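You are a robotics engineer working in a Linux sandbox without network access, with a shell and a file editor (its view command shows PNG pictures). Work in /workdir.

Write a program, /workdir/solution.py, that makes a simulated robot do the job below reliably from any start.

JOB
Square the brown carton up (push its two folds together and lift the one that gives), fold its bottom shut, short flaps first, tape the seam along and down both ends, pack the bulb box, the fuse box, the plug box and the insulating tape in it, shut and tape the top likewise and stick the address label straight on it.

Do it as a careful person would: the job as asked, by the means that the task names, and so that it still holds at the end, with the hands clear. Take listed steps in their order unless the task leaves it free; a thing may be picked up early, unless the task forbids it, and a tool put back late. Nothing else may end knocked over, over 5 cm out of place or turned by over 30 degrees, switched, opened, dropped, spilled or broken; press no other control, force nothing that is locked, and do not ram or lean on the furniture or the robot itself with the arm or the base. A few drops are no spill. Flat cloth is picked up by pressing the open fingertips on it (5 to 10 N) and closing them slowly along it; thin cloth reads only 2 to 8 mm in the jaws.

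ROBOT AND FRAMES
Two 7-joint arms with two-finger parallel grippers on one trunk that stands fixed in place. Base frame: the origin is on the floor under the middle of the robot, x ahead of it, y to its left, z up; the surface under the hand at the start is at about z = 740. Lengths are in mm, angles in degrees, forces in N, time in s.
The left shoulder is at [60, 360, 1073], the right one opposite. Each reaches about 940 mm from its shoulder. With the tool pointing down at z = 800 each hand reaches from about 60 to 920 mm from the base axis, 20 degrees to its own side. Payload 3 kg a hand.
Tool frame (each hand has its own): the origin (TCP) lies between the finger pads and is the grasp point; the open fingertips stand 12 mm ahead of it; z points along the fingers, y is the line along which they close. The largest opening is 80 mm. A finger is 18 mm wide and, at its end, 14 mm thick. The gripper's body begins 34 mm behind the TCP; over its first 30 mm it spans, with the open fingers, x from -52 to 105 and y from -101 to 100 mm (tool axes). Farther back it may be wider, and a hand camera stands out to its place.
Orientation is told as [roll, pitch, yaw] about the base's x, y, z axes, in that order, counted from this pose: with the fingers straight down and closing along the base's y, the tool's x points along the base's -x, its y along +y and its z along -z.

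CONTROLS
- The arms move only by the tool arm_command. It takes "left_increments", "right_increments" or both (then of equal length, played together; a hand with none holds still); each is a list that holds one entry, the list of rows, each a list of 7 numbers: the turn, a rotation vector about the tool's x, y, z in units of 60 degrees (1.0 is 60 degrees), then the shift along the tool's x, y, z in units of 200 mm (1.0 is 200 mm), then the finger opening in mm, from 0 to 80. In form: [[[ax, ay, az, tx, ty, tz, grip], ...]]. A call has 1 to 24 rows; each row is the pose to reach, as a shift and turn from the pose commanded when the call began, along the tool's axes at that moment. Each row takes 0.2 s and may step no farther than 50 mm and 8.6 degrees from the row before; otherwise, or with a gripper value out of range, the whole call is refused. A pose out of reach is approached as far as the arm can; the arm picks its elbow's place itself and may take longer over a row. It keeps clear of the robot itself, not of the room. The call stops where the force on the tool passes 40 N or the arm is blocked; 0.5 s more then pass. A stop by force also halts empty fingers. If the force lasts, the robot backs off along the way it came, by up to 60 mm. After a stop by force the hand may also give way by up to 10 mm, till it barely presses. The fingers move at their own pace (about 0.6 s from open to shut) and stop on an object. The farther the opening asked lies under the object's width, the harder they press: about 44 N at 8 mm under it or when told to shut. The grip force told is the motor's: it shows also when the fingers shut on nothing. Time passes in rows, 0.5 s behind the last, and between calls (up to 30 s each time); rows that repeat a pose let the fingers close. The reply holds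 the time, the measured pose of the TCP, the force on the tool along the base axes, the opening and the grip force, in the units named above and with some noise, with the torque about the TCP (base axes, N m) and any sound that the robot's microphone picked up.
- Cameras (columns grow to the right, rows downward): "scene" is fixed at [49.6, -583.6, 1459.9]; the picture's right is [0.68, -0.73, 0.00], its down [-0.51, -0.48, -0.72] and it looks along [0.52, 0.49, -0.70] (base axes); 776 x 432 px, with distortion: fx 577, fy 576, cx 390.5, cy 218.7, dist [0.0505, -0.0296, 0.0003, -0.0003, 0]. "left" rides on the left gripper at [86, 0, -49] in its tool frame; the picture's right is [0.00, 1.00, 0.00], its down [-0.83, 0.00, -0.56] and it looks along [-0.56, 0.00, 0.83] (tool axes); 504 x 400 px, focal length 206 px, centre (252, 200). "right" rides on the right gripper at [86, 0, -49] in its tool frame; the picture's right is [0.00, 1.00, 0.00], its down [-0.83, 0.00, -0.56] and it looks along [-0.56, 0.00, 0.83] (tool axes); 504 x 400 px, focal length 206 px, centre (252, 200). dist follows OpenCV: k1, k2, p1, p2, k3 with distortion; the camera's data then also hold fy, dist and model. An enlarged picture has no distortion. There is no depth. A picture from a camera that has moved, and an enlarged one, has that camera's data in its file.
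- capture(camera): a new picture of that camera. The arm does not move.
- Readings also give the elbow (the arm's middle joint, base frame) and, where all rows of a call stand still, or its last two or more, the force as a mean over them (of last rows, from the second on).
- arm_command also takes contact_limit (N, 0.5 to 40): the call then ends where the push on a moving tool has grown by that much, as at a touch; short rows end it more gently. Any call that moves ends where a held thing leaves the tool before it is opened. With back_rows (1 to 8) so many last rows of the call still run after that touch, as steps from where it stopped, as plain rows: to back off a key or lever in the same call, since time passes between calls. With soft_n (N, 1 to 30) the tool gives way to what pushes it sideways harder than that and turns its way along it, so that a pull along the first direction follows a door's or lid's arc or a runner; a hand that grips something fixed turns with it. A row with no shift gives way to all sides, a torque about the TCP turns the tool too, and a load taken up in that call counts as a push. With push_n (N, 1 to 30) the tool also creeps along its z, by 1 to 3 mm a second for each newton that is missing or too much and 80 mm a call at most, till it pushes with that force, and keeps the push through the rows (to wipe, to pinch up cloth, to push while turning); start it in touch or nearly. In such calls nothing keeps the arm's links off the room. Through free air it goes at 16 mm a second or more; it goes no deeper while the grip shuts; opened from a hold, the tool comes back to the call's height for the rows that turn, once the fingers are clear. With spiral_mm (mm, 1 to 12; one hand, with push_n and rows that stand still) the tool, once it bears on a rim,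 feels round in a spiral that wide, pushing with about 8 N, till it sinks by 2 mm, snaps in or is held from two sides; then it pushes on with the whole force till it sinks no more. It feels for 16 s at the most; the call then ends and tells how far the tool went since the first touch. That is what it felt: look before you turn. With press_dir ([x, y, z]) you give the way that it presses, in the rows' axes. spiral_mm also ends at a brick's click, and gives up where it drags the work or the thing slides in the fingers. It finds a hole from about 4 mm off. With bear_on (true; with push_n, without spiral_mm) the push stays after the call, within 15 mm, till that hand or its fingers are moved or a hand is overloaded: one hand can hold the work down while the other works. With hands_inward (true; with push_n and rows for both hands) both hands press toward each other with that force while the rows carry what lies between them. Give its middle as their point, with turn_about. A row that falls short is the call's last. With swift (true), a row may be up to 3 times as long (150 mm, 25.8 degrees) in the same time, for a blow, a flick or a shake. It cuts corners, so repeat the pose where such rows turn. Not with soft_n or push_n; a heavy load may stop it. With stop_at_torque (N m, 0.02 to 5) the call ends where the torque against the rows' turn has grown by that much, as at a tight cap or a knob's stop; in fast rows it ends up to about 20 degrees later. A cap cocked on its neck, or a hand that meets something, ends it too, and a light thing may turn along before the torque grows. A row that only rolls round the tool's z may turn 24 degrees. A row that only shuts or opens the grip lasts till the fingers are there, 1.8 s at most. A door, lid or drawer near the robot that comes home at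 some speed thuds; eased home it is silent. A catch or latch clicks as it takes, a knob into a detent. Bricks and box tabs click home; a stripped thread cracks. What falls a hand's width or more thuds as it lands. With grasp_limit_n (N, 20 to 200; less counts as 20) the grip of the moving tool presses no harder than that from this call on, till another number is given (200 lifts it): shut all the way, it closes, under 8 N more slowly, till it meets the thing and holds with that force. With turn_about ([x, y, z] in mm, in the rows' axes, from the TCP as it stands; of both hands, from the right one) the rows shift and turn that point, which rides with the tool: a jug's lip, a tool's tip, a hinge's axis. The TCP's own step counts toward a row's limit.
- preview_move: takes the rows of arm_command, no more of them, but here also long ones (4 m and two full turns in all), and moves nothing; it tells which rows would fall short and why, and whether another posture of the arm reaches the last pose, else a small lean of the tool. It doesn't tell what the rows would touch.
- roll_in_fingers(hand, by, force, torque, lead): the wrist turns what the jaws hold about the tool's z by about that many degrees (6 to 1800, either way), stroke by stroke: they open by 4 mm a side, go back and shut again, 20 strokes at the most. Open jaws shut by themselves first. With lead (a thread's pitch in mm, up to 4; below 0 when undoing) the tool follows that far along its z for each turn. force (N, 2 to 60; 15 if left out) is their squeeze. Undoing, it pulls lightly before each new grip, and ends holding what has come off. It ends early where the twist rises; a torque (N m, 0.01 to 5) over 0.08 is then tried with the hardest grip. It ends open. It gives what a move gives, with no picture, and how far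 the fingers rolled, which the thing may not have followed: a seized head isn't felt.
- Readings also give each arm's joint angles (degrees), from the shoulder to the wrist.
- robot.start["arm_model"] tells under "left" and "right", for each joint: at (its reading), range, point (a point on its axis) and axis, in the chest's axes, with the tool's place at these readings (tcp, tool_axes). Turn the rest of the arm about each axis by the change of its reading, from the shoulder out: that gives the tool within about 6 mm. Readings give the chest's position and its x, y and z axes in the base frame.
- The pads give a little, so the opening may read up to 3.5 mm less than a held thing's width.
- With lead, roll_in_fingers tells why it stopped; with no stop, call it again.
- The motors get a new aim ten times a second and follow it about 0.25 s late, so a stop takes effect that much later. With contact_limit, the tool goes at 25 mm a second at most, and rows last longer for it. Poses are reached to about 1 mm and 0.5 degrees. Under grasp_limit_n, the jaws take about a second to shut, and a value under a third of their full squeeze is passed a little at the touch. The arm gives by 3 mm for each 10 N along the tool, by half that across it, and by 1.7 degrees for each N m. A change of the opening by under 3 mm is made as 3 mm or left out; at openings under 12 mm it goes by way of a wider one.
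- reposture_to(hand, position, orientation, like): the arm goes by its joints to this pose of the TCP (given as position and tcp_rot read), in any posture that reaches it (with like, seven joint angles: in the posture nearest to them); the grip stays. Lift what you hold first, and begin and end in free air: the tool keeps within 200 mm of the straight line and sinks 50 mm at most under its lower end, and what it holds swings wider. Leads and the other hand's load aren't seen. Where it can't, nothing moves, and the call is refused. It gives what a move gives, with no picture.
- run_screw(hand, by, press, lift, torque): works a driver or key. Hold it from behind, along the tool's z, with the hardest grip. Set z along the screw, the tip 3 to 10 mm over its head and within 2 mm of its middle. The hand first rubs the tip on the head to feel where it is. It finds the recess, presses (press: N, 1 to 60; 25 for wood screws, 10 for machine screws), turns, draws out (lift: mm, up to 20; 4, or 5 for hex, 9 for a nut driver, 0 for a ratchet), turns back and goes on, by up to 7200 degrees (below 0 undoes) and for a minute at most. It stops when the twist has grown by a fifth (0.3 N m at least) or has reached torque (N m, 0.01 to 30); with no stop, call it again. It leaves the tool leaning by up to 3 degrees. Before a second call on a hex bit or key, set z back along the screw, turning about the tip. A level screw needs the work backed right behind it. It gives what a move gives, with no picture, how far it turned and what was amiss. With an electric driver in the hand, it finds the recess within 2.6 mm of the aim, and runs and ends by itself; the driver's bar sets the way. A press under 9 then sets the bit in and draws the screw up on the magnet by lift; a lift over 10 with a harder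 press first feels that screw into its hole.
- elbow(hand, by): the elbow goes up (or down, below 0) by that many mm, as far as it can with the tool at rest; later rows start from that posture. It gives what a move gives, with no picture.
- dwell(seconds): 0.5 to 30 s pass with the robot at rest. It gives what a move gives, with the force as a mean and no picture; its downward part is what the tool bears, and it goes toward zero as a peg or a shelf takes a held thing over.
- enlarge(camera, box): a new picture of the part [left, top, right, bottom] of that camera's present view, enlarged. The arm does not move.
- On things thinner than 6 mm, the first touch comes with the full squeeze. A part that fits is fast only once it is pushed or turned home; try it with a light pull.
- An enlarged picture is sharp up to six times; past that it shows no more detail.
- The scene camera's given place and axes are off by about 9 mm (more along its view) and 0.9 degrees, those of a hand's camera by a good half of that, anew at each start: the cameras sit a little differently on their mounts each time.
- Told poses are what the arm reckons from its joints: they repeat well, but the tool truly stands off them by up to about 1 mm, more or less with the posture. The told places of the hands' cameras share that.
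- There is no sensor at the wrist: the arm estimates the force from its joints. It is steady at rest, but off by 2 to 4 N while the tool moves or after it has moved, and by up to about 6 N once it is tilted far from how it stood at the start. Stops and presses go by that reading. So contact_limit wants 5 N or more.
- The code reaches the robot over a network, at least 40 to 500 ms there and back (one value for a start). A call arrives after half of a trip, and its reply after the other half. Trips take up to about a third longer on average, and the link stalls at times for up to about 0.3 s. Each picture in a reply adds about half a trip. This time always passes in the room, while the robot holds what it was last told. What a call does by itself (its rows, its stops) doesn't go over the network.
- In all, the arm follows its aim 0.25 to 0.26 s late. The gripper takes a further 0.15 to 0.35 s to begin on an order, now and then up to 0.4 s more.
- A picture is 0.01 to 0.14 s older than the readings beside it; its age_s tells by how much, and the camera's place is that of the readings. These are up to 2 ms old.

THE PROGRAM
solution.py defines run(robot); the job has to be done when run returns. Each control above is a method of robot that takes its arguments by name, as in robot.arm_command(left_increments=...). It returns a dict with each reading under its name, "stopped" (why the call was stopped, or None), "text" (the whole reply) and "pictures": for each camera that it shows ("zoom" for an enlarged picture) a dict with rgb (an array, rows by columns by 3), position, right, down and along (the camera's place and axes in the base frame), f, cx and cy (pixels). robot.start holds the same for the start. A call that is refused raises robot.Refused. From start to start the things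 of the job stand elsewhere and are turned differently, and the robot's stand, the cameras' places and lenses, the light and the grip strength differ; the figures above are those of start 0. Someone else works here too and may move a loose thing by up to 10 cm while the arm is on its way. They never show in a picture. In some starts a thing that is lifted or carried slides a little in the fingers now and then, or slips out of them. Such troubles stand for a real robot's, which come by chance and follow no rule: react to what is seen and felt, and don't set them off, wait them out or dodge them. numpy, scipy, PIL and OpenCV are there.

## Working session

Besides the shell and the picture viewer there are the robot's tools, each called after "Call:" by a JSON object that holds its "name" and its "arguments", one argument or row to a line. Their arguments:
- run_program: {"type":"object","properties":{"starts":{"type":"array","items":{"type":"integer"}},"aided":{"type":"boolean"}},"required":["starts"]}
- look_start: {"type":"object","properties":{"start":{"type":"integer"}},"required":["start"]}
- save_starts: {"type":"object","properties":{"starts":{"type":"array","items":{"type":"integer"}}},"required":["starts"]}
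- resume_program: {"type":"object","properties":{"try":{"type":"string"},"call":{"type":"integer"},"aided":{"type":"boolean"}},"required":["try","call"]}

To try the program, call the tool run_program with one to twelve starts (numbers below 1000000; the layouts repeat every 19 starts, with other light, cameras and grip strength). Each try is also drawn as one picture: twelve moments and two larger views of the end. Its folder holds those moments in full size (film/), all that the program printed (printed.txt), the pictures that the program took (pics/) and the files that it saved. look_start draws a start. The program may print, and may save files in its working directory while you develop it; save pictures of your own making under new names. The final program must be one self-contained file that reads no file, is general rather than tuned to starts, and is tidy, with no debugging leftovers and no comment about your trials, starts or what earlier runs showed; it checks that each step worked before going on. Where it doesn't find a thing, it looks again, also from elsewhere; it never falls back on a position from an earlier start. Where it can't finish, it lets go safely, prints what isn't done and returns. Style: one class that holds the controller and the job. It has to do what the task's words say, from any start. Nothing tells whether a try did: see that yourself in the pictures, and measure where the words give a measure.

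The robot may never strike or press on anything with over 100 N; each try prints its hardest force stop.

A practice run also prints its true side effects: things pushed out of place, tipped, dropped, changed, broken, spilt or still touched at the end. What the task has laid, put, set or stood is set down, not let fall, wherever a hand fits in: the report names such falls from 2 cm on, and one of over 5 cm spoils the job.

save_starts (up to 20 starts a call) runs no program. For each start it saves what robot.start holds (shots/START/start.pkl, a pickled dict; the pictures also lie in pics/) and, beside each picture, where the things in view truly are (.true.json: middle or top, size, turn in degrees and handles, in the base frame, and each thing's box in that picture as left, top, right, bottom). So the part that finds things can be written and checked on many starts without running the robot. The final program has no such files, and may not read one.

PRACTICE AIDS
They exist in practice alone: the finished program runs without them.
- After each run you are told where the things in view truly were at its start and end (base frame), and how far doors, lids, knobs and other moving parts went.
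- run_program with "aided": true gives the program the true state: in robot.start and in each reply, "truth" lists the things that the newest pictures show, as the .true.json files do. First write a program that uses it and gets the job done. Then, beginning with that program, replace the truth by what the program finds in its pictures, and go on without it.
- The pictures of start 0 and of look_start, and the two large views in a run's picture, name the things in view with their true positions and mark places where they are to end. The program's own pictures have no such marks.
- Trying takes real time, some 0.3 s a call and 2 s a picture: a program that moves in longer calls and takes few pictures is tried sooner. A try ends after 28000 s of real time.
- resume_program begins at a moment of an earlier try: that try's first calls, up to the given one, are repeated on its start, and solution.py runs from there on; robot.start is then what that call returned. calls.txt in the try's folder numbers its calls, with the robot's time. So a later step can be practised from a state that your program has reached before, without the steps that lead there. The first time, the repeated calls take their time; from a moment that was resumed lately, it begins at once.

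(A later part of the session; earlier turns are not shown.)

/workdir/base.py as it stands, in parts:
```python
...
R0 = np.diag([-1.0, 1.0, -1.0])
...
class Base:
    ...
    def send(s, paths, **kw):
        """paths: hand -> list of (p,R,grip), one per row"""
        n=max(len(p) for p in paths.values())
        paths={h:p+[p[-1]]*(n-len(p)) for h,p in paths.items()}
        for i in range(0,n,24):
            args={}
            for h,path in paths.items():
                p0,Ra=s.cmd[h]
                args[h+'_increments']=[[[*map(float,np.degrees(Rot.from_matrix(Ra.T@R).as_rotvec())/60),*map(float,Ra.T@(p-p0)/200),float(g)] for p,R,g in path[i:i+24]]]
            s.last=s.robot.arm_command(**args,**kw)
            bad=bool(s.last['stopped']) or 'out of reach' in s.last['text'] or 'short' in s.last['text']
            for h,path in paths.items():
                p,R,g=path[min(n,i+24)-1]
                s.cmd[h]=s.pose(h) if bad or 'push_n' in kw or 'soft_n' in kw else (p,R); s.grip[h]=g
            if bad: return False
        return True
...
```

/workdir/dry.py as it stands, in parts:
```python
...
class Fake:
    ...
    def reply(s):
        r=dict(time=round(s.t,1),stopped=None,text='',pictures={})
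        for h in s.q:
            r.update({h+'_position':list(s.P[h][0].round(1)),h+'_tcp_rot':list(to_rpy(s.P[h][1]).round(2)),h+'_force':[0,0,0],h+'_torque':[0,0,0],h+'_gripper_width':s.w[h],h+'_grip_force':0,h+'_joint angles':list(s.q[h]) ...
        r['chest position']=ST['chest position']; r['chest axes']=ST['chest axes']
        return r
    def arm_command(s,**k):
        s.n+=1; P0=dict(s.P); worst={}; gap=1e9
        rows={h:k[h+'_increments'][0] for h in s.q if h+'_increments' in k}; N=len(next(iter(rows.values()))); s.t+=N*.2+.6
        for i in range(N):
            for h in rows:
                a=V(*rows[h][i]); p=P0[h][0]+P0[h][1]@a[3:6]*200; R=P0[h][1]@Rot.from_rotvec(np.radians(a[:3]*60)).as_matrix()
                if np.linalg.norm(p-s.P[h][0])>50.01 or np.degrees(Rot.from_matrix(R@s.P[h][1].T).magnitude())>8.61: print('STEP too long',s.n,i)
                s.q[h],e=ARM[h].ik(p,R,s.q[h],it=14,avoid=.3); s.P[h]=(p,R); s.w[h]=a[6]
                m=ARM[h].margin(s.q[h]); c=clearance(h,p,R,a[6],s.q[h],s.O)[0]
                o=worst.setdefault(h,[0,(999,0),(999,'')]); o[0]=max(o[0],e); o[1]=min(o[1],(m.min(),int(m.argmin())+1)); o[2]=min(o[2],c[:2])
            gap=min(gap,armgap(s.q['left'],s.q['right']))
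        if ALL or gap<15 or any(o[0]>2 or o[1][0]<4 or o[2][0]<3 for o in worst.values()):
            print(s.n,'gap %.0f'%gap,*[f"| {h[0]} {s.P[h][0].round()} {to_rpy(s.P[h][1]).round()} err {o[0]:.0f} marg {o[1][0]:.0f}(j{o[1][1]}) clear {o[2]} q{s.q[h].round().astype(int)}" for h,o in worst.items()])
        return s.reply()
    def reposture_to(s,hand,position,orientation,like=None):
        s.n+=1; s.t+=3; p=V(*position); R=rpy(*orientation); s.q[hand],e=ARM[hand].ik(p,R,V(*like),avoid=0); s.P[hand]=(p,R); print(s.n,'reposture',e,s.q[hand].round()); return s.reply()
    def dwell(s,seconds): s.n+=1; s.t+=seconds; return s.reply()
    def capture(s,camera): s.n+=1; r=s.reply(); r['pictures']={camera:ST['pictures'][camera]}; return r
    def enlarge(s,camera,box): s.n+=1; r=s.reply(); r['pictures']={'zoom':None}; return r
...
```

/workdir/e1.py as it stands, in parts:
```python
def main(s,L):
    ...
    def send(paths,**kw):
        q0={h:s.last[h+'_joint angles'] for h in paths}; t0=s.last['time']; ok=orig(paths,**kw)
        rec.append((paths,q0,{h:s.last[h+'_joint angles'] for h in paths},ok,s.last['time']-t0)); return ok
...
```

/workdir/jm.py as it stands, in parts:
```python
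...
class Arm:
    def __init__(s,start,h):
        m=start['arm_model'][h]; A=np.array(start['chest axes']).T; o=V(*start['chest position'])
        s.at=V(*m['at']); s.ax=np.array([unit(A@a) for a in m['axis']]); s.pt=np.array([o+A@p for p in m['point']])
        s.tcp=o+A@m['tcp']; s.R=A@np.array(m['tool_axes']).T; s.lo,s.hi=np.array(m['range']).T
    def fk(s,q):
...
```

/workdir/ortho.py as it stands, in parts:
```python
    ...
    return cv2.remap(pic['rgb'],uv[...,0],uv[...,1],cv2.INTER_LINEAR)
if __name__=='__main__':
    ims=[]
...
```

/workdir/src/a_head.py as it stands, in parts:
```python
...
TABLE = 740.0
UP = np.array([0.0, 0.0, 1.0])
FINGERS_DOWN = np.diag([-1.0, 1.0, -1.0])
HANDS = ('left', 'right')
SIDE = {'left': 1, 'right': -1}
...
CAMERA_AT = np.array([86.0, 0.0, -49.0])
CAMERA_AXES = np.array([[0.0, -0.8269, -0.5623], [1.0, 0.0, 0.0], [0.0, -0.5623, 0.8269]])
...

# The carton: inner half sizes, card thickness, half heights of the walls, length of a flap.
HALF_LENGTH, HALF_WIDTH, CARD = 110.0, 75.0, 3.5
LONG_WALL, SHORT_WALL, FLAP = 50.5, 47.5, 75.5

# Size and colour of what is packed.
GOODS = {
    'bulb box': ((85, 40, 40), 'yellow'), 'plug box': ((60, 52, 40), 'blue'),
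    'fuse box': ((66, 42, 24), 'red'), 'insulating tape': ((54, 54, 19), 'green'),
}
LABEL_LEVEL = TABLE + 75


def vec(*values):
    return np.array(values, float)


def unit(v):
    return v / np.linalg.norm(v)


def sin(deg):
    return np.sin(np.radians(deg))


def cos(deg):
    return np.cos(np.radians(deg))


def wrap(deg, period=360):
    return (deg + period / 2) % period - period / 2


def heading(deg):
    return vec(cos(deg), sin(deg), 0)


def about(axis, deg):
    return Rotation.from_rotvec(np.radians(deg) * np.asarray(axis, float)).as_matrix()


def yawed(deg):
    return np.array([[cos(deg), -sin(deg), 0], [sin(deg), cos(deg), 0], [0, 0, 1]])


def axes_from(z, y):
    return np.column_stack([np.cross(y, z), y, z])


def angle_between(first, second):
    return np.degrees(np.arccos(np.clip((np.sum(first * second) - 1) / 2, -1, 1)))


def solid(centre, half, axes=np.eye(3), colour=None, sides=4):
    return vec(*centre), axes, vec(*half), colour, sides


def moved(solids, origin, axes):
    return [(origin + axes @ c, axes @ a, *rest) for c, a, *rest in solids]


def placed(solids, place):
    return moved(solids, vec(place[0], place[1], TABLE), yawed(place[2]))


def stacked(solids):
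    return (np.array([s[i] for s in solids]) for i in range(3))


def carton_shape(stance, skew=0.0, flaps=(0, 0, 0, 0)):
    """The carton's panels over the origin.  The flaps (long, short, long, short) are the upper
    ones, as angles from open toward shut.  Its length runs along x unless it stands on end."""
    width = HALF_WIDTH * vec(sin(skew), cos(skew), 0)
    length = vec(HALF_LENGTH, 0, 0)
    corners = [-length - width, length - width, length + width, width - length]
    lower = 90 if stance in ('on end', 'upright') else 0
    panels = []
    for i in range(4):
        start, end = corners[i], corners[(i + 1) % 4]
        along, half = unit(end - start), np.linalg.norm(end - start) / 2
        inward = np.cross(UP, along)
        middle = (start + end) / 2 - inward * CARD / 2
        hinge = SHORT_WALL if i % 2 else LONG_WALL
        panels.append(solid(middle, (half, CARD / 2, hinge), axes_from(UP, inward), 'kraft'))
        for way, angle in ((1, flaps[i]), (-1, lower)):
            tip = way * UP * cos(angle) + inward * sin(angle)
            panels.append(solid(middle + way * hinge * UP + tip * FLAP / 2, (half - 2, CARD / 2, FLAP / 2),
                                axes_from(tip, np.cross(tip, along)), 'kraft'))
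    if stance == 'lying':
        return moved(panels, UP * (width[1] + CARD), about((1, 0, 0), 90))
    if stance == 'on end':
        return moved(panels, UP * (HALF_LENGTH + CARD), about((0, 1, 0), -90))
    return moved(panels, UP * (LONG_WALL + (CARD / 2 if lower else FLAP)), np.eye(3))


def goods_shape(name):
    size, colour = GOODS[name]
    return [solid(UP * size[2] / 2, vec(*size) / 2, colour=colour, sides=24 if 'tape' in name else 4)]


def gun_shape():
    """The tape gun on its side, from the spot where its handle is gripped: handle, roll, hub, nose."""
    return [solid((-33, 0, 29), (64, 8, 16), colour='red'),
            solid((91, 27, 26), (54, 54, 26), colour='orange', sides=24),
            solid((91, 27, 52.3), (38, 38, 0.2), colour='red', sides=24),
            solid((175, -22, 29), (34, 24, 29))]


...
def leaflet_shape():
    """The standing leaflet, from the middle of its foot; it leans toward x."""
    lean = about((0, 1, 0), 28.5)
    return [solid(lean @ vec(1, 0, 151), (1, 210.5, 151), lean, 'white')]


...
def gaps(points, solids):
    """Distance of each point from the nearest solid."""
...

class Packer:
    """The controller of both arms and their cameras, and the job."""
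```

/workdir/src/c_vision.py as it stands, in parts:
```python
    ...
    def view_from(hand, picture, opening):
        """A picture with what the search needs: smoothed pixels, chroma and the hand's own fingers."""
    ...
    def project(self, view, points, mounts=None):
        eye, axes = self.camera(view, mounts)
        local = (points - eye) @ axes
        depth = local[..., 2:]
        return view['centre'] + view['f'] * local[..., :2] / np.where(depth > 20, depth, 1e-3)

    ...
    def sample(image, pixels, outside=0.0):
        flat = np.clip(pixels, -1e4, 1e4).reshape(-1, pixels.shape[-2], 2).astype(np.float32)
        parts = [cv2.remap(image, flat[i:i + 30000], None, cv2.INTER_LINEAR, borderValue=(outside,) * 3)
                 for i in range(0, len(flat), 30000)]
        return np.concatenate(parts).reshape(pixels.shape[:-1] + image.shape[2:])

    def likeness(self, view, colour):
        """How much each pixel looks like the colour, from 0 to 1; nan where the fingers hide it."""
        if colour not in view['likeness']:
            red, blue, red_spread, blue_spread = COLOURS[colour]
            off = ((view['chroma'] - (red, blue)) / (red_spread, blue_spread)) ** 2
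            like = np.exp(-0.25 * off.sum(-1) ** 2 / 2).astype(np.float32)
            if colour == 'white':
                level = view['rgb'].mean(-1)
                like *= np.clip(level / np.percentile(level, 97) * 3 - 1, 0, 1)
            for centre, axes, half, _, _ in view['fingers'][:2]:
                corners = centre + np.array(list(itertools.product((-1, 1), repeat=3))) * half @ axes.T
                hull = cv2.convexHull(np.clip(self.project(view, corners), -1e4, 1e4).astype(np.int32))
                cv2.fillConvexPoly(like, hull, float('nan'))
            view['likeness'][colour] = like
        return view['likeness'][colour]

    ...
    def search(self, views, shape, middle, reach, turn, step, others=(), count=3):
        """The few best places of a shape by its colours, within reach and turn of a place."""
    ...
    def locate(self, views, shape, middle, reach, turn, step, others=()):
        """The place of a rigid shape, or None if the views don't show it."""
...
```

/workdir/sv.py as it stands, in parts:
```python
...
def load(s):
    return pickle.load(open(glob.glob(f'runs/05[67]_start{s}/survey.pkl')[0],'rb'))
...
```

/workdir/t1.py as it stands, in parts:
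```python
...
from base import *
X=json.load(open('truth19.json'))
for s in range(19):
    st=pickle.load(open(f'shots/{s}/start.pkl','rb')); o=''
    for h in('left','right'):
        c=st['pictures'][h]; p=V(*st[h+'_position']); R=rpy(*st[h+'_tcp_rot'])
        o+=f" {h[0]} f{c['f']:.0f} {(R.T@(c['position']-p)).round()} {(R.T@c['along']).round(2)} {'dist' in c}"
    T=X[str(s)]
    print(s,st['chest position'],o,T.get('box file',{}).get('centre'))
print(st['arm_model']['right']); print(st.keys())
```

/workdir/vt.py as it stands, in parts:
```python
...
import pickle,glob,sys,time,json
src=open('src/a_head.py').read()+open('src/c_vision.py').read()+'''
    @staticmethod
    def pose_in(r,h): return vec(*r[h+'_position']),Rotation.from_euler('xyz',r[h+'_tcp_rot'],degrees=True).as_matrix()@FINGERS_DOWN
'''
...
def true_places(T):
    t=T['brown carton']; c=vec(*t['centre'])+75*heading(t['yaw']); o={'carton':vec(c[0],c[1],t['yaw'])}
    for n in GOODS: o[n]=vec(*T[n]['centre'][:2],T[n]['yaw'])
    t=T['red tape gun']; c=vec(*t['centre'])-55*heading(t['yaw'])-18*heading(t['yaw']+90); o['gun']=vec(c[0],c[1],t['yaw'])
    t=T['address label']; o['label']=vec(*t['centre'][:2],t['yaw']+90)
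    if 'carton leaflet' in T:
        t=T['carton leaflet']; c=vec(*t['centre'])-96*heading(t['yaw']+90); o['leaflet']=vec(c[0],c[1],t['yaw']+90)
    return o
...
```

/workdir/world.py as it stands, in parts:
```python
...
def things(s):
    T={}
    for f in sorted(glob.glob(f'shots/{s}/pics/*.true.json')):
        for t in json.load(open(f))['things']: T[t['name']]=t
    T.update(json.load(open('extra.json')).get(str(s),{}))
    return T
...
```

View /workdir/v/a.png

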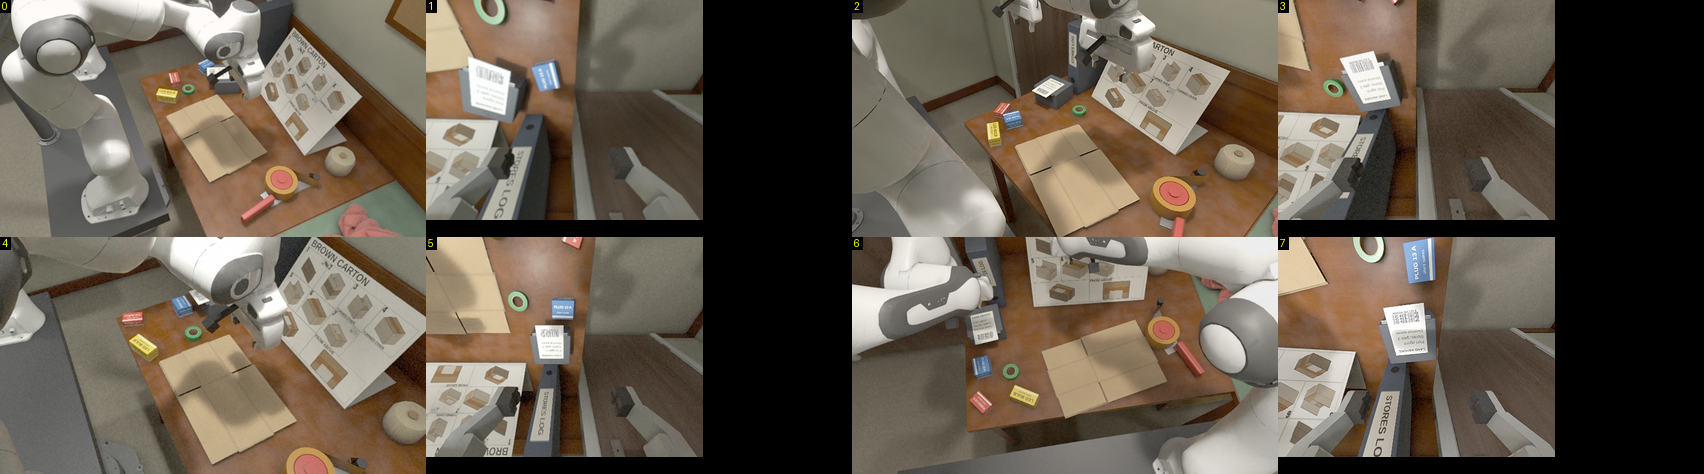

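```bash
cd /workdir && python3 - <<'E'
s=open('src/a_head.py').read()
s=s.replace("UP = np.array([0.0, 0.0, 1.0])\n","AHEAD, LEFT, UP = np.eye(3)\nORIGIN = np.zeros(3)\n")
s=s.replace("""# The carton: inner half sizes, card thickness, half heights of the walls, length of a flap.
HALF_LENGTH, HALF_WIDTH, CARD = 110.0, 75.0, 3.5
LONG_WALL, SHORT_WALL, FLAP = 50.5, 47.5, 75.5
""","""# The carton: inner half sizes, card thickness, half heights of the walls, lengths of the flaps.
HALF_LENGTH, HALF_WIDTH, CARD = 110.0, 75.0, 3.5
LONG_WALL, SHORT_WALL, LONG_FLAP, SHORT_FLAP = 50.5, 46.5, 75.0, 77.0
MIDDLE_LEVEL = {'lying': TABLE + HALF_WIDTH + CARD, 'inverted': TABLE + LONG_WALL + LONG_FLAP,
                'on end': TABLE + HALF_LENGTH + CARD, 'upright': TABLE + LONG_WALL + CARD / 2}
""")
s=s.replace("hinge = SHORT_WALL if i % 2 else LONG_WALL","hinge, flap = (SHORT_WALL, SHORT_FLAP) if i % 2 else (LONG_WALL, LONG_FLAP)")
s=s.replace("tip * FLAP / 2, (half - 2, CARD / 2, FLAP / 2)","tip * flap / 2, (half - 2, CARD / 2, flap / 2)")
a=s.index("    if stance == 'lying':"); b=s.index("def goods_shape")
s=s[:a]+'''    if stance == 'lying':
        return moved(panels, UP * (width[1] + CARD), about(AHEAD, 90))
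    return moved(panels, UP * (MIDDLE_LEVEL[stance] - TABLE), about(LEFT, -90 if stance == 'on end' else 0))


'''+s[b:]
s=s.replace("about((0, 1, 0), 28.5)","about(LEFT, 28.5)")
s=s.replace("class Packer:",'''def corners_of(solids):
    signs = np.array(list(itertools.product((-1, 1), repeat=3)))
    return np.vstack([centre + signs * half @ axes.T for centre, axes, half, _, _ in solids])


def hand_spheres(opening):
    """Spheres (x, y, z, radius) that fill the hand, its camera and its wrist, in the tool frame."""
    spheres = [(-42, 0, -62, 22), (92, 0, -66, 21), (55, 0, -82, 10), (0, 0, -130, 48), (0, 0, -185, 52),
               (0, 0, -240, 52)]
    spheres += [(0, y, z, 21) for y in np.linspace(-84, 84, 7) for z in (-55, -82)]
    for k in (-1, 1):
        spheres += [(0, k * (opening / 2 + 5), 3, 10), (0, k * (opening / 2 + 14), -22, 12),
                    (0, k * 92, -46, 15), (0, k * 70, -130, 26)]
    return np.array(spheres)


def penalty(value, good, bad):
    """Nothing while a value is on the good side, 10 at the bad mark, and very much beyond that."""
    share = np.maximum((good - value) / (good - bad), 0)
    return 10 * np.minimum(share, 3) ** 2 + 100 * (share > 1)


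def rows_between(start, leg, step, turn):
    """Steps of the hands from their poses through those of a leg, all hands in time."""
    paths = {hand: leg[hand] for hand in HANDS if hand in leg}
    rows, last = {hand: [] for hand in paths}, dict(start)
    for i in range(max(len(path) for path in paths.values())):
        goals = {hand: path[min(i, len(path) - 1)] for hand, path in paths.items()}
        count = int(max(max(np.linalg.norm(goal[0] - last[hand][0]) / step,
                            angle_between(goal[1], last[hand][1]) / turn) for hand, goal in goals.items()) + 0.999)
        for hand, (position, axes, opening) in goals.items():
            swing = Rotation.from_matrix(last[hand][1].T @ axes).as_rotvec()
            rows[hand] += [(last[hand][0] + share * (position - last[hand][0]),
                            last[hand][1] @ Rotation.from_rotvec(share * swing).as_matrix(), opening)
                           for share in np.linspace(0, 1, max(count, 1) + 1)[1:]]
        last.update(goals)
    return rows


def at_place(legs, place):
    """Legs that were laid out round the origin, for a place."""
    shift, axes = vec(place[0], place[1], 0), yawed(place[2])
    return [{key: [(shift + axes @ p, axes @ a, o) for p, a, o in value] if key in HANDS else value
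             for key, value in leg.items()} for leg in legs]


def touching(point, axes, spot, opening):
    """The pose that brings a spot of the tool frame to a point."""
    return point - axes @ spot, axes, opening


def shifted(pose, shift, opening=None):
    return pose[0] + shift, pose[1], pose[2] if opening is None else opening


def leaning(hand, lean):
    """Fingers down and closing along y, with the hand leaning out to its own side."""
    return about(AHEAD, -SIDE[hand] * lean) @ FINGERS_DOWN


def both(pose_of, rows, **pace):
    """A leg in which both hands go through pose_of(hand, *row)."""
    return dict({hand: [pose_of(hand, *row) for row in rows] for hand in HANDS}, **pace)


class Packer:''')
s=s.replace("LABEL_LEVEL = TABLE + 75\n","""LABEL_LEVEL = TABLE + 75

# A comfortable posture, the spread of the postures that are tried, and where an idle hand waits.
EASY_POSTURE = np.array([0.0, -10, 0, 125, 0, 65, -20])
POSTURE_SPREAD = np.array([45.0, 30, 45, 15, 85, 30, 70])
PARKED = {hand: (np.array([330.0, 560 * SIDE[hand], 1130]), FINGERS_DOWN, 80) for hand in HANDS}
NO_GO = 100
""")
open('src/a_head.py','w').write(s)
s=open('src/c_vision.py').read()
s=s.replace("""            for centre, axes, half, _, _ in view['fingers'][:2]:
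                corners = centre + np.array(list(itertools.product((-1, 1), repeat=3))) * half @ axes.T
                hull = cv2.convexHull(np.clip(self.project(view, corners), -1e4, 1e4).astype(np.int32))
""","""            for finger in view['fingers'][:2]:
                hull = cv2.convexHull(np.clip(self.project(view, corners_of([finger])), -1e4, 1e4).astype(np.int32))
""")
open('src/c_vision.py','w').write(s)
E
cat > src/b_motion.py <<'E'
    def __init__(self, robot):
        self.robot = robot
        self.now = robot.start
        self.rng = np.random.default_rng(1)
        self.chains = {hand: self.chain_of(robot.start, hand) for hand in HANDS}
        self.aim = {hand: (*self.pose(hand), min(self.opening(hand), 80)) for hand in HANDS}
        self.loads = {hand: np.zeros((0, 4)) for hand in HANDS}
        self.mounts = {hand: np.zeros(6) for hand in HANDS}
        self.lens = {hand: {key: robot.start['pictures'][hand][key] for key in ('f', 'cx', 'cy')} for hand in HANDS}
        self.things = {}
        self.places = {}
        self.desk = None
        self.stance, self.skew, self.flaps = 'lying', 88.0, np.zeros(4)

    # ------------------------------------------------------------------ moving

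    def pose(self, hand):
        turn = Rotation.from_euler('xyz', self.now[hand + '_tcp_rot'], degrees=True)
        return vec(*self.now[hand + '_position']), turn.as_matrix() @ FINGERS_DOWN

    def angles(self, hand):
        return vec(*self.now[hand + '_joint angles'])

    def opening(self, hand):
        return self.now[hand + '_gripper_width']

    def move(self, step=30, turn=7, hold=0, wait=0, options=None, **paths):
        """Runs one leg: the hands through their poses, then rows at rest.  False if it was cut short."""
        rows = {hand: path + path[-1:] * hold for hand, path in rows_between(self.aim, paths, step, turn).items()}
        for first in range(0, max(len(path) for path in rows.values()), 24):
            arguments = dict(options or {})
            for hand, path in rows.items():
                origin, frame, _ = self.aim[hand]
                arguments[hand + '_increments'] = [[
                    [*(np.degrees(Rotation.from_matrix(frame.T @ axes).as_rotvec()) / 60).tolist(),
                     *((position - origin) @ frame / 200).tolist(), float(opening)]
                    for position, axes, opening in path[first:first + 24]]]
            self.now = self.robot.arm_command(**arguments)
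            cut = self.now['stopped'] or 'out of reach' in self.now['text'] or 'short' in self.now['text']
            for hand, path in rows.items():
                last = path[first:first + 24][-1]
                self.aim[hand] = (*self.pose(hand), last[2]) if cut else last
            if cut:
                return False
        if wait:
            self.now = self.robot.dwell(seconds=wait)
        return True

    def play(self, legs):
        for leg in legs:
            if not self.move(**leg):
                raise RuntimeError('a move was stopped: ' + (self.now['stopped'] or 'out of reach'))

    def reposture(self, hand, angles, pose=None):
        position, axes = pose[:2] if pose else (part[0] for part in self.forward(hand, angles[None])[:2])
        turn = Rotation.from_matrix(axes @ FINGERS_DOWN).as_euler('xyz', degrees=True)
        self.now = self.robot.reposture_to(hand=hand, position=position.tolist(), orientation=turn.tolist(),
                                           like=angles.tolist())
        if self.now['stopped']:
            self.aim[hand] = (*self.pose(hand), self.aim[hand][2])
            raise RuntimeError('a move was stopped: ' + self.now['stopped'])
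        self.aim[hand] = (position, axes, self.aim[hand][2])

    def stage(self, legs, postures=None):
        """Brings the hands to the first poses of the legs, in postures from which they can run them."""
        if postures is None:
            costs, postures = self.rate(legs, [ORIGIN], 150, True)
            if costs[0] >= NO_GO:
                raise RuntimeError('no posture of the arms fits')
            postures = postures[0]
        firsts = {hand: next((leg[hand][0] for leg in legs if hand in leg), PARKED[hand]) for hand in HANDS}
        goals = {hand: postures[hand] if hand in postures else self.parked(hand) for hand in HANDS}
        start = {hand: self.angles(hand) for hand in HANDS}
        for first, second in (HANDS, HANDS[::-1]):
            routes = [(first, self.route(first, start[first], goals[first], start[second])),
                      (second, self.route(second, start[second], goals[second], goals[first]))]
            if all(route for _, route in routes):
                break
        else:
            aside = self.parked(first)
            routes = [(first, self.route(first, start[first], aside, start[second])),
                      (second, self.route(second, start[second], goals[second], aside)),
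                      (first, self.route(first, aside, goals[first], goals[second]))]
            if not all(route for _, route in routes):
                raise RuntimeError('no free way for the arms')
        for hand, route in routes:
            for angles in route:
                if angles is route[-1] and np.allclose(angles, goals[hand]):
                    if hand in postures or np.abs(angles - self.angles(hand)).max() > 5:
                        self.reposture(hand, angles, firsts[hand])
                else:
                    self.reposture(hand, angles)

    def perform(self, legs):
        self.stage(legs)
        self.play(legs)

    # ------------------------------------------------------------------ planning

    @staticmethod
    def chain_of(start, hand):
        model, chest, origin = start['arm_model'][hand], np.array(start['chest axes']), vec(*start['chest position'])
        axes = np.array([unit(axis @ chest) for axis in np.array(model['axis'])])
        crosses = np.array([np.cross(np.eye(3), axis) for axis in axes])
        return {'at': vec(*model['at']), 'axes': axes, 'points': origin + np.array(model['point']) @ chest,
                'crosses': crosses, 'squares': crosses @ crosses, 'range': np.array(model['range']).T,
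                'tcp': origin + vec(*model['tcp']) @ chest, 'tool': (np.array(model['tool_axes']) @ chest).T}

    def forward(self, hand, angles):
        """For many postures: the tool's position and axes, and each joint's axis and a point on it."""
        chain = self.chains[hand]
        change = (angles - chain['at'])[..., None, None]
        turns = np.eye(3) + sin(change) * chain['crosses'] + (1 - cos(change)) * chain['squares']
        turn, shift = np.tile(np.eye(3), (len(angles), 1, 1)), 0
        axes, points = [], []
        for i in range(7):
            axes.append(turn @ chain['axes'][i])
            points.append(turn @ chain['points'][i] + shift)
            turn = turn @ turns[:, i]
            shift = points[-1] - turn @ chain['points'][i]
        return turn @ chain['tcp'] + shift, turn @ chain['tool'], np.stack(axes, 1), np.stack(points, 1)

    def toward(self, hand, angles, positions, frames):
        """One least-change step of many postures toward their poses, and how far off they were."""
        tcp, tool, axes, points = self.forward(hand, angles)
        turn = frames @ tool.transpose(0, 2, 1)
        swing = (turn[:, [2, 0, 1], [1, 2, 0]] - turn[:, [1, 2, 0], [2, 0, 1]]) / 2
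        size = np.linalg.norm(swing, axis=1, keepdims=True) + 1e-9
        swing *= np.arctan2(size, (np.trace(turn, axis1=1, axis2=2)[:, None] - 1) / 2) / size
        error = np.hstack([(positions - tcp) / 300, swing])
        slopes = np.concatenate([np.cross(axes, tcp[:, None] - points) / 300, axes], 2)
        change = (slopes @ np.linalg.solve(slopes.transpose(0, 2, 1) @ slopes + 1e-4 * np.eye(6), error[..., None]))
        change = np.degrees(change[..., 0])
        change /= np.maximum(np.abs(change).max(1, keepdims=True) / 30, 1)
        return angles + change, 300 * np.linalg.norm(error, axis=1)

    def arm_spheres(self, hand, angles):
        """Centres and radii of spheres that fill the forearm (4), the upper arm and base (5) and the hand."""
        tcp, tool, _, joints = self.forward(hand, angles.reshape(-1, 7))
        shoulder, bend, elbow, wrist = (joints[:, i] for i in (0, 2, 3, 5))
        links = [wrist + share * (elbow - wrist) for share in (0, 0.3, 0.65, 1)]
        links += [bend, (shoulder + bend) / 2, shoulder, shoulder - 120 * UP, shoulder - 240 * UP]
        spheres = np.vstack([hand_spheres(60), self.loads[hand]])
        centres = np.concatenate([np.stack(links, 1), tcp[:, None] + spheres[:, :3] @ tool.transpose(0, 2, 1)], 1)
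        return centres.reshape(angles.shape[:-1] + (-1, 3)), np.r_[64, 58, 60, 68, [72] * 5, spheres[:, 3]]

    @staticmethod
    def gap_between(one, other):
        """Least gap between two sets of spheres, each (centres, radii)."""
        squares = ((one[0] ** 2).sum(-1)[..., None] + (other[0] ** 2).sum(-1)[..., None, :]
                   - 2 * one[0] @ np.swapaxes(other[0], -1, -2))
        return (np.sqrt(np.maximum(squares, 0)) - one[1][:, None] - other[1]).min((-1, -2))

    def obstacles(self, *but):
        return [part for name, solids in self.things.items() if name not in but for part in solids]

    def postures_for(self, hand, positions, frames, tries, but):
        """Postures from which the arm follows each of many paths.  Gives for each its path's number,
        its cost, and the joint angles on the way."""
        low, high = self.chains[hand]['range']
        seeds = EASY_POSTURE + POSTURE_SPREAD * np.random.default_rng(2).normal(size=(tries, 7))
        seeds[:2] = self.angles(hand), EASY_POSTURE
        owners = np.repeat(np.arange(positions.shape[1]), tries)
        angles = np.tile(seeds, (positions.shape[1], 1))
        for _ in range(16):
            angles, off = self.toward(hand, np.clip(angles, low + 8, high - 8), positions[0, owners], frames[0, owners])
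        found = np.flatnonzero(off < 2)
        found = found[np.unique(np.column_stack([owners, angles // 12])[found], axis=0, return_index=True)[1]]
        owners, way, worst = owners[found], [angles[found]], np.zeros(len(found))
        for position, frame in zip(positions[1:], frames[1:]):
            angles, _ = self.toward(hand, way[-1], position[owners], frame[owners])
            angles, off = self.toward(hand, angles, position[owners], frame[owners])
            way.append(angles)
            worst = np.maximum(worst, off)
        way = np.array(way)
        costs = (penalty(np.minimum(way - low - vec(0, 0, 0, 12, 0, 0, 0), high - way).min((0, 2)), 18, 2)
                 + penalty(np.abs(np.diff(way, axis=0, prepend=way[:1])).max((0, 2)), 20, 40) + NO_GO * (worst > 20)
                 + 0.15 * (((way - EASY_POSTURE) / POSTURE_SPREAD) ** 2).mean(0).sum(1))
        fit = costs < NO_GO
        owners, costs, way = owners[fit], costs[fit], way[:, fit]
        if len(owners):
            centres, radii = self.arm_spheres(hand, way[::2])
            room = np.minimum(gaps(centres[:, :, :5], self.obstacles(*but)), centres[:, :, :5, 2] - TABLE) - radii[:5]
            own = self.gap_between((centres[:, :, 4:9], radii[4:9]), (centres[:, :, 9:], radii[9:]))
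            costs += penalty(room.min((0, 2)), 45, 5) + penalty(own.min(0), 70, 25)
        return owners, costs, way

    def rate(self, legs, places, tries=16, from_here=False, but=('carton',)):
        """What it costs to run the legs at each of the places, and the best postures to begin from."""
        rows = {hand: [next(leg[hand][0] for leg in legs if hand in leg)]
                for hand in HANDS if any(hand in leg for leg in legs)}
        for leg in legs:
            start = {hand: path[-1] for hand, path in rows.items()}
            steps = rows_between(start, {hand: leg.get(hand, [start[hand]]) for hand in rows}, 15, 4)
            count = len(next(iter(steps.values())))
            for i in range(count):
                apart = max(max(np.linalg.norm(steps[hand][i][0] - path[-1][0]) / 45,
                                angle_between(steps[hand][i][1], path[-1][1]) / 10) for hand, path in rows.items())
                if apart > (1 if i < count - 1 else 0.2):
                    for hand, path in rows.items():
                        path.append(steps[hand][i])
        turns = np.array([yawed(place[2]) for place in places])
        costs, paths = np.zeros(len(places)), {}
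        for hand, path in rows.items():
            positions = np.array([turns @ pose[0] for pose in path]) + np.asarray(places) * (1, 1, 0)
            paths[hand] = positions, np.array([turns @ pose[1] for pose in path])
            room = np.inf
            for position, frame, pose in zip(*paths[hand], path):
                spheres = np.vstack([hand_spheres(pose[2]), self.loads[hand]])
                centres = position[:, None] + spheres[:, :3] @ frame.transpose(0, 2, 1)
                room = np.minimum(room, (gaps(centres, self.obstacles(*but)) - spheres[:, 3]).min(1))
            costs += penalty(room, 25, 1)
        clear = np.flatnonzero(costs < NO_GO)
        best = [None] * len(places)
        if not len(clear):
            return costs, best
        choices = {hand: self.postures_for(hand, p[:, clear], f[:, clear], tries, but) for hand, (p, f) in paths.items()}
        for number, index in enumerate(clear):
            options = {}
            for hand, (owners, cost, way) in choices.items():
                mine = np.flatnonzero(owners == number)
                cost = cost[mine] + from_here * 0.01 * np.abs(way[0, mine] - self.angles(hand)).max(1)
                order = cost.argsort()[:12 if from_here else 4]
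                options[hand] = cost[order], way[:, mine[order]]
            if min(len(cost) for cost, _ in options.values()) == 0:
                costs[index] += 3 * NO_GO
                continue
            total = next(iter(options.values()))[0]
            if len(options) == 2:
                (left, radii), (right, sizes) = (self.arm_spheres(hand, options[hand][1][::2]) for hand in HANDS)
                left, right = left[:, :, None], right[:, None]
                gap = np.minimum(self.gap_between((left[..., :9, :], radii[:9]), (right, sizes)),
                                 self.gap_between((left, radii), (right[..., :9, :], sizes[:9]))).min(0)
                total = options['left'][0][:, None] + options['right'][0] + penalty(gap, 90, 35)
            picks = np.unravel_index(total.argmin(), total.shape)
            costs[index] += total.min()
            best[index] = {hand: options[hand][1][0, pick] for hand, pick in zip(options, picks)}
        return costs, best

    def parked(self, hand):
        angles = EASY_POSTURE[None]
        for _ in range(12):
            angles, _ = self.toward(hand, angles, PARKED[hand][0][None], PARKED[hand][1][None])
        return angles[0]

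    def route(self, hand, start, goal, other):
        """Postures, a short way apart, that lead to the goal clear of everything; None if there are none."""
        other = self.arm_spheres(HANDS[hand == 'left'], other)
        low, high = self.chains[hand]['range']

        def room(angles):
            centres, radii = self.arm_spheres(hand, angles)
            own = self.gap_between((centres[..., 4:9, :], radii[4:9]), (centres[..., 9:, :], radii[9:]))
            apart = self.gap_between((centres, radii), other)
            centres, radii = np.delete(centres, np.s_[5:9], -2), np.delete(radii, np.s_[5:9])
            free = np.minimum(gaps(centres, self.obstacles()), centres[..., 2] - TABLE - 20) - radii
            return np.stack([free.min(-1), own - 25, apart - 25], -1)

        needed = np.minimum(room(np.array([start, goal])).min(0) - 3, 35)
        vias = ((start + goal) / 2)[None]
        for spread in (0, 15, 30, 45):
            if spread:
                middles = np.where(self.rng.random((120, 1)) < 0.7, (start + goal) / 2, self.parked(hand))
                vias = np.clip(middles + spread * self.rng.normal(size=(120, 7)), low + 12, high - 12)
            shares = np.linspace(0, 1, 14)[:, None, None]
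            ways = np.concatenate([start + shares * (vias - start), vias + shares * (goal - vias)])
            lengths = np.linalg.norm(vias - start, axis=1) + np.linalg.norm(goal - vias, axis=1)
            lengths[(room(ways) < needed).any((0, 2))] = np.inf
            if np.isfinite(lengths.min()):
                stops = [start, vias[lengths.argmin()], goal] if spread else [start, goal]
                stride = 25 if len(self.loads[hand]) else 45
                return [angles for one, two in zip(stops, stops[1:])
                        for angles in np.linspace(one, two, int(np.abs(two - one).max() / stride) + 2)[1:]]
        return None

E
```

```text
(no output)
```

```bash
cd /workdir && cat > src/c2_find.py <<'E'
    # ------------------------------------------------------------------ finding things

    @staticmethod
    def camera_pose(target, distance, azimuth, elevation):
        along = heading(azimuth) * cos(elevation) - UP * sin(elevation)
        axes = axes_from(along, np.cross(along, heading(azimuth + 90))) @ CAMERA_AXES.T
        return touching(vec(*target) - distance * along, axes, CAMERA_AT, 80)

    def look(self, hand, solids=None, margin=45):
        """A view from where the hand is: all of it, or enlarged to the solids and a margin round them."""
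        if solids is None:
            return self.view_from(hand, self.robot.capture(camera=hand)['pictures'][hand], self.opening(hand))
        position, axes = self.pose(hand)
        lens = self.lens[hand]
        centre = vec(lens['cx'], lens['cy'])
        local = (corners_of(solids) - position - axes @ CAMERA_AT) @ axes @ CAMERA_AXES
        around = np.vstack([local + (margin, margin, 0), local - (margin, margin, 0)])
        pixels = np.clip(centre + lens['f'] * around[:, :2] / np.maximum(around[:, 2:], 30), 0, 2 * centre)
        half = centre * np.clip((np.ptp(pixels, axis=0) / (2 * centre)).max(), 0.2, 0.99)
        middle = np.clip((pixels.min(0) + pixels.max(0)) / 2, half + 0.5, 2 * centre - half - 0.5)
        reply = self.robot.enlarge(camera=hand, box=[*(middle - half).tolist(), *(middle + half).tolist()])
        return self.view_from(hand, reply['pictures']['zoom'], self.opening(hand))

    def shape_of(self, name):
        if name == 'carton':
            return carton_shape(self.stance, self.skew, self.flaps)
        if name in GOODS:
            return goods_shape(name)
        return {'tape gun': gun_shape, 'label': label_shape, 'leaflet': leaflet_shape}[name]()

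    def note(self, name, place):
        """Records where a thing is, and what the arms have to keep clear of there."""
        shape = self.shape_of(name)
        if name == 'carton':
            low, high = corners_of(shape).min(0), corners_of(shape).max(0)
            shape = [solid((low + high) / 2, (high - low) / 2)]
        elif name == 'leaflet':
            shape += [solid((260, 610, 160), (300, 400, 160)), solid((290, -610, 45), (300, 400, 45)),
                      solid((330, 0, 400), (100, 1000, 400))]
        self.places[name] = vec(*place)
        self.things[name] = placed(shape, place)

    def survey(self):
        """Looks the desk over with both hands, finds the things and how the cameras sit on their mounts."""
        self.things = {'unknown': [solid((600, 0, 820), (400, 900, 80)), solid((950, 0, 900), (280, 900, 150))]}
        self.play([{hand: [(self.aim[hand][0] + vec(-100, 0, 70), FINGERS_DOWN, 80)] for hand in HANDS}])
        tour = [('right', (480, -270, 740), 470, 0, 85), ('right', (520, -520, 760), 420, 10, 85),
                ('right', (650, -270, 780), 460, 55, 56), ('right', (700, -270, 800), 470, 0, 50),
                ('right', (650, -270, 780), 460, -55, 56), ('left', (450, 20, 740), 470, 0, 85),
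                ('left', (620, -50, 780), 460, 35, 56), ('left', (700, -120, 800), 470, -30, 50),
                ('left', (580, -130, 780), 460, -90, 56)]
        spare = [('left', (520, 220, 740), 470, 0, 80), ('right', (560, -100, 740), 470, 30, 75),
                 ('right', (420, -450, 740), 470, -20, 80)]
        views = []
        for stops in (tour, spare):
            for hand, target, *way in stops:
                self.perform([{hand: [self.camera_pose(target, *way)]}])
                views += [self.look(hand), self.look(hand, [solid(target, ORIGIN)], 0.48 * way[0])]
            missing = self.find_things(views)
            if not missing:
                break
        else:
            raise RuntimeError('cannot find the ' + ' or the '.join(missing))
        del self.things['unknown']
        for hand, name in (('right', 'tape gun'), ('left', 'bulb box')):
            target = (self.places[name] + self.places['carton']) / 2 * (1, 1, 0) + TABLE * UP
            self.perform([{hand: [self.camera_pose(target, 240, 0, 75)]}])
            views.append(self.look(hand))
        self.calibrate(views, list(self.places))
        self.desk = self.desk_edge(views[0])

    def find_things(self, views):
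        """Finds the things roughly, sets the cameras right by them, and finds them again.  Gives what is missing."""
        areas = {'leaflet': ((780, -200, 0), (250, 300), 25, 25), 'tape gun': ((500, -350, 0), (280, 400), 180, 22),
                 'carton': ((500, -150, -90), (280, 400), 90, 25), 'label': ((600, 50, 0), (300, 400), 90, 16)}
        areas.update({name: ((520, 50, 0), (320, 430), 0 if 'tape' in name else 90, 13) for name in GOODS})
        wide = views[::2]
        steep = [view for view in wide if view['axes'][2, 2] < -0.95]
        known = []
        for name, area in areas.items():
            found = self.search(wide if name == 'leaflet' else steep, self.shape_of(name), *area, known)
            self.note(name, max(found, key=lambda hit: hit[0])[1])
            known += placed(self.shape_of(name), self.places[name]) * (name != 'carton')
        self.calibrate(views, ['carton', 'tape gun', 'label', 'bulb box', 'fuse box', 'insulating tape'])
        missing = []
        for name, (_, _, turn, step) in areas.items():
            others = [part for other in areas if other != name
                      for part in placed(self.shape_of(other), self.places[other])]
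            place = self.locate(views, self.shape_of(name), self.places[name], (2 * step, 8 * step)
                                if name == 'leaflet' else 2 * step, turn if name in GOODS else 15, step, others)
            if place is None:
                missing.append(name)
            else:
                self.note(name, place)
        if 'carton' not in missing:
            self.note('carton', self.short_wall_left(steep, self.places['carton']))
        return missing

    def calibrate(self, views, names):
        """Fits the cameras' mounts and the places of the named things to the views, all together."""
        shapes = [self.shape_of(name) for name in names]

        def build(values):
            solids = [part for shape, place in zip(shapes, values[12:].reshape(-1, 3)) for part in placed(shape, place)]
            return solids, {'left': values[:6], 'right': values[6:12]}

        start = np.concatenate([self.mounts[hand] for hand in HANDS] + [self.places[name] for name in names])
        values = self.fit(views, build, start, [4, 4, 7, 0.4, 0.4, 0.4] * 2 + [15, 15, 8] * len(names),
                          reaches=(16, 12, 8, 5, 3, 3))[0]
        self.mounts = build(values)[1]
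        for name, place in zip(names, values[12:].reshape(-1, 3)):
            self.note(name, place)

    def short_wall_left(self, views, place):
        """The flat carton's place, turned so that its dark slits lie where the shape has them."""
        def darkness(yaw):
            lines = [solid((x, y, 10), ORIGIN) for x in np.arange(-47, -26.0) for y in (-110, -90, -70, 70, 90, 110)]
            points = next(stacked(placed(lines, (*place[:2], yaw))))
            levels = np.array([self.sample(view['rgb'], self.project(view, points)[None])[0].sum(1) for view in views])
            levels = levels.reshape(len(views), -1, 6)
            return np.mean(1 - (levels.min(1) + 1) / (np.median(levels, 1) + 1))

        return vec(*place[:2], wrap(max((place[2], place[2] + 180), key=darkness)))

    def desk_edge(self, view):
        """How far ahead of the robot the desk begins."""
        xs = np.arange(180, 600.0, 3)
        ys = np.linspace(self.places['tape gun'][1], self.places['label'][1], 40)
        points = np.array([[(x, y, TABLE) for x in xs] for y in ys])
        wood = np.nan_to_num(self.sample(self.likeness(view, 'wood'), self.project(view, points))) > 0.3
        runs = cv2.erode(wood.astype(np.uint8), np.ones((1, 5), np.uint8), anchor=(0, 0))
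        return np.percentile(xs[runs.argmax(1)][runs.any(1)], 35)

    def find_near(self, hand, name):
        """Looks for a loose thing from where the hand is.  Gives how far it lies from where it was noted."""
        shape, before = self.shape_of(name), self.places[name]
        others = self.obstacles(name)
        turn = 0 if name == 'insulating tape' else 20
        place = self.locate([self.look(hand, placed(shape, before), 30)], shape, before, 14, turn, 7, others)
        if place is None:
            return None
        self.note(name, place)
        return np.linalg.norm((place - before) * (1, 1, 0.7))

    def see_carton(self, stance=None, place=None, skew=None, flaps=None):
        """Looks at the carton from both sides and measures it, starting from what is expected."""
        self.expect(stance, place, skew, flaps)
        x, y, _ = self.places['carton']
        target = UP * (self.things['carton'][0][0][2] + 10)
        distance, elevation = (440, 66) if self.skew > 60 else (400, 55)
        legs = [{'left': [self.camera_pose(target, distance, -55, elevation)],
                 'right': [self.camera_pose(target, distance, 50, elevation)]}]
        places = [(x, y, turn) for turn in (0, -15, 15, -30, 30)]
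        costs = self.rate(legs, places, but=())[0] + (0, 1, 1, 2, 2)
        for index in costs.argsort()[:3]:
            self.perform(at_place(legs, places[index]))
            for reach, turn in ((30, 10), (140, 45)):
                shape = placed(self.shape_of('carton'), self.places['carton'])
                if self.measure_carton([self.look(hand, shape, reach + 10) for hand in HANDS], reach, turn):
                    return
        raise RuntimeError('cannot find the carton')

    def expect(self, stance=None, place=None, skew=None, flaps=None):
        self.stance = stance or self.stance
        self.skew = self.skew if skew is None else skew
        self.flaps = self.flaps if flaps is None else vec(*flaps)
        self.note('carton', self.places['carton'] if place is None else place)

    def measure_carton(self, views, reach, turn):
        """Fits the carton's place, its skew and its upper flaps to the views."""
        def build(values):
            return placed(carton_shape(self.stance, values[3], values[4:]), values[:3]), None

        others = self.obstacles('carton')
        flat = self.skew > 80
        spread = (15, 15, 8, 0.01 if flat else 4, *[0.01 if flat else 10] * 4)
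        best = (0.0, None)
        for _, place in self.search(views, self.shape_of('carton'), self.places['carton'], reach, turn, 12):
            values, seen, good = self.fit(views, build, [*place, self.skew, *self.flaps], spread, others,
                                          (14, 9, 5, 3))
            best = max(best, (good.sum() / (seen.sum() + 20), values), key=lambda hit: hit[0])
        self.quality = best[0]
        if best[0] < 0.55:
            return False
        self.expect(None, best[1][:3], best[1][3], best[1][4:])
        return True

E
cat > src/d_job.py <<'E'
    # ------------------------------------------------------------------ where to work

    def frame_of(self, across):
        """The carton's place, with the yaw of the way ahead: along its length, or across it."""
        x, y, yaw = self.places['carton']
        return vec(x, y, wrap(yaw + 90 * across, 180))

    def station(self, works, outline, depth, turns, extra=None):
        """The best place for the carton: where the arms can do the works (legs laid out round the origin),
        its outline is clear of other things, and it has so much depth of desk on the robot's side."""
        here = self.places['carton']
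        xs = np.arange(self.desk + depth - 10, self.places['leaflet'][0] - 80, 18)
        ys = self.places['leaflet'][1] + np.arange(-240, 241, 30)
        places = np.array(list(itertools.product(xs, ys, turns)) + [self.frame_of(True), self.frame_of(False)])
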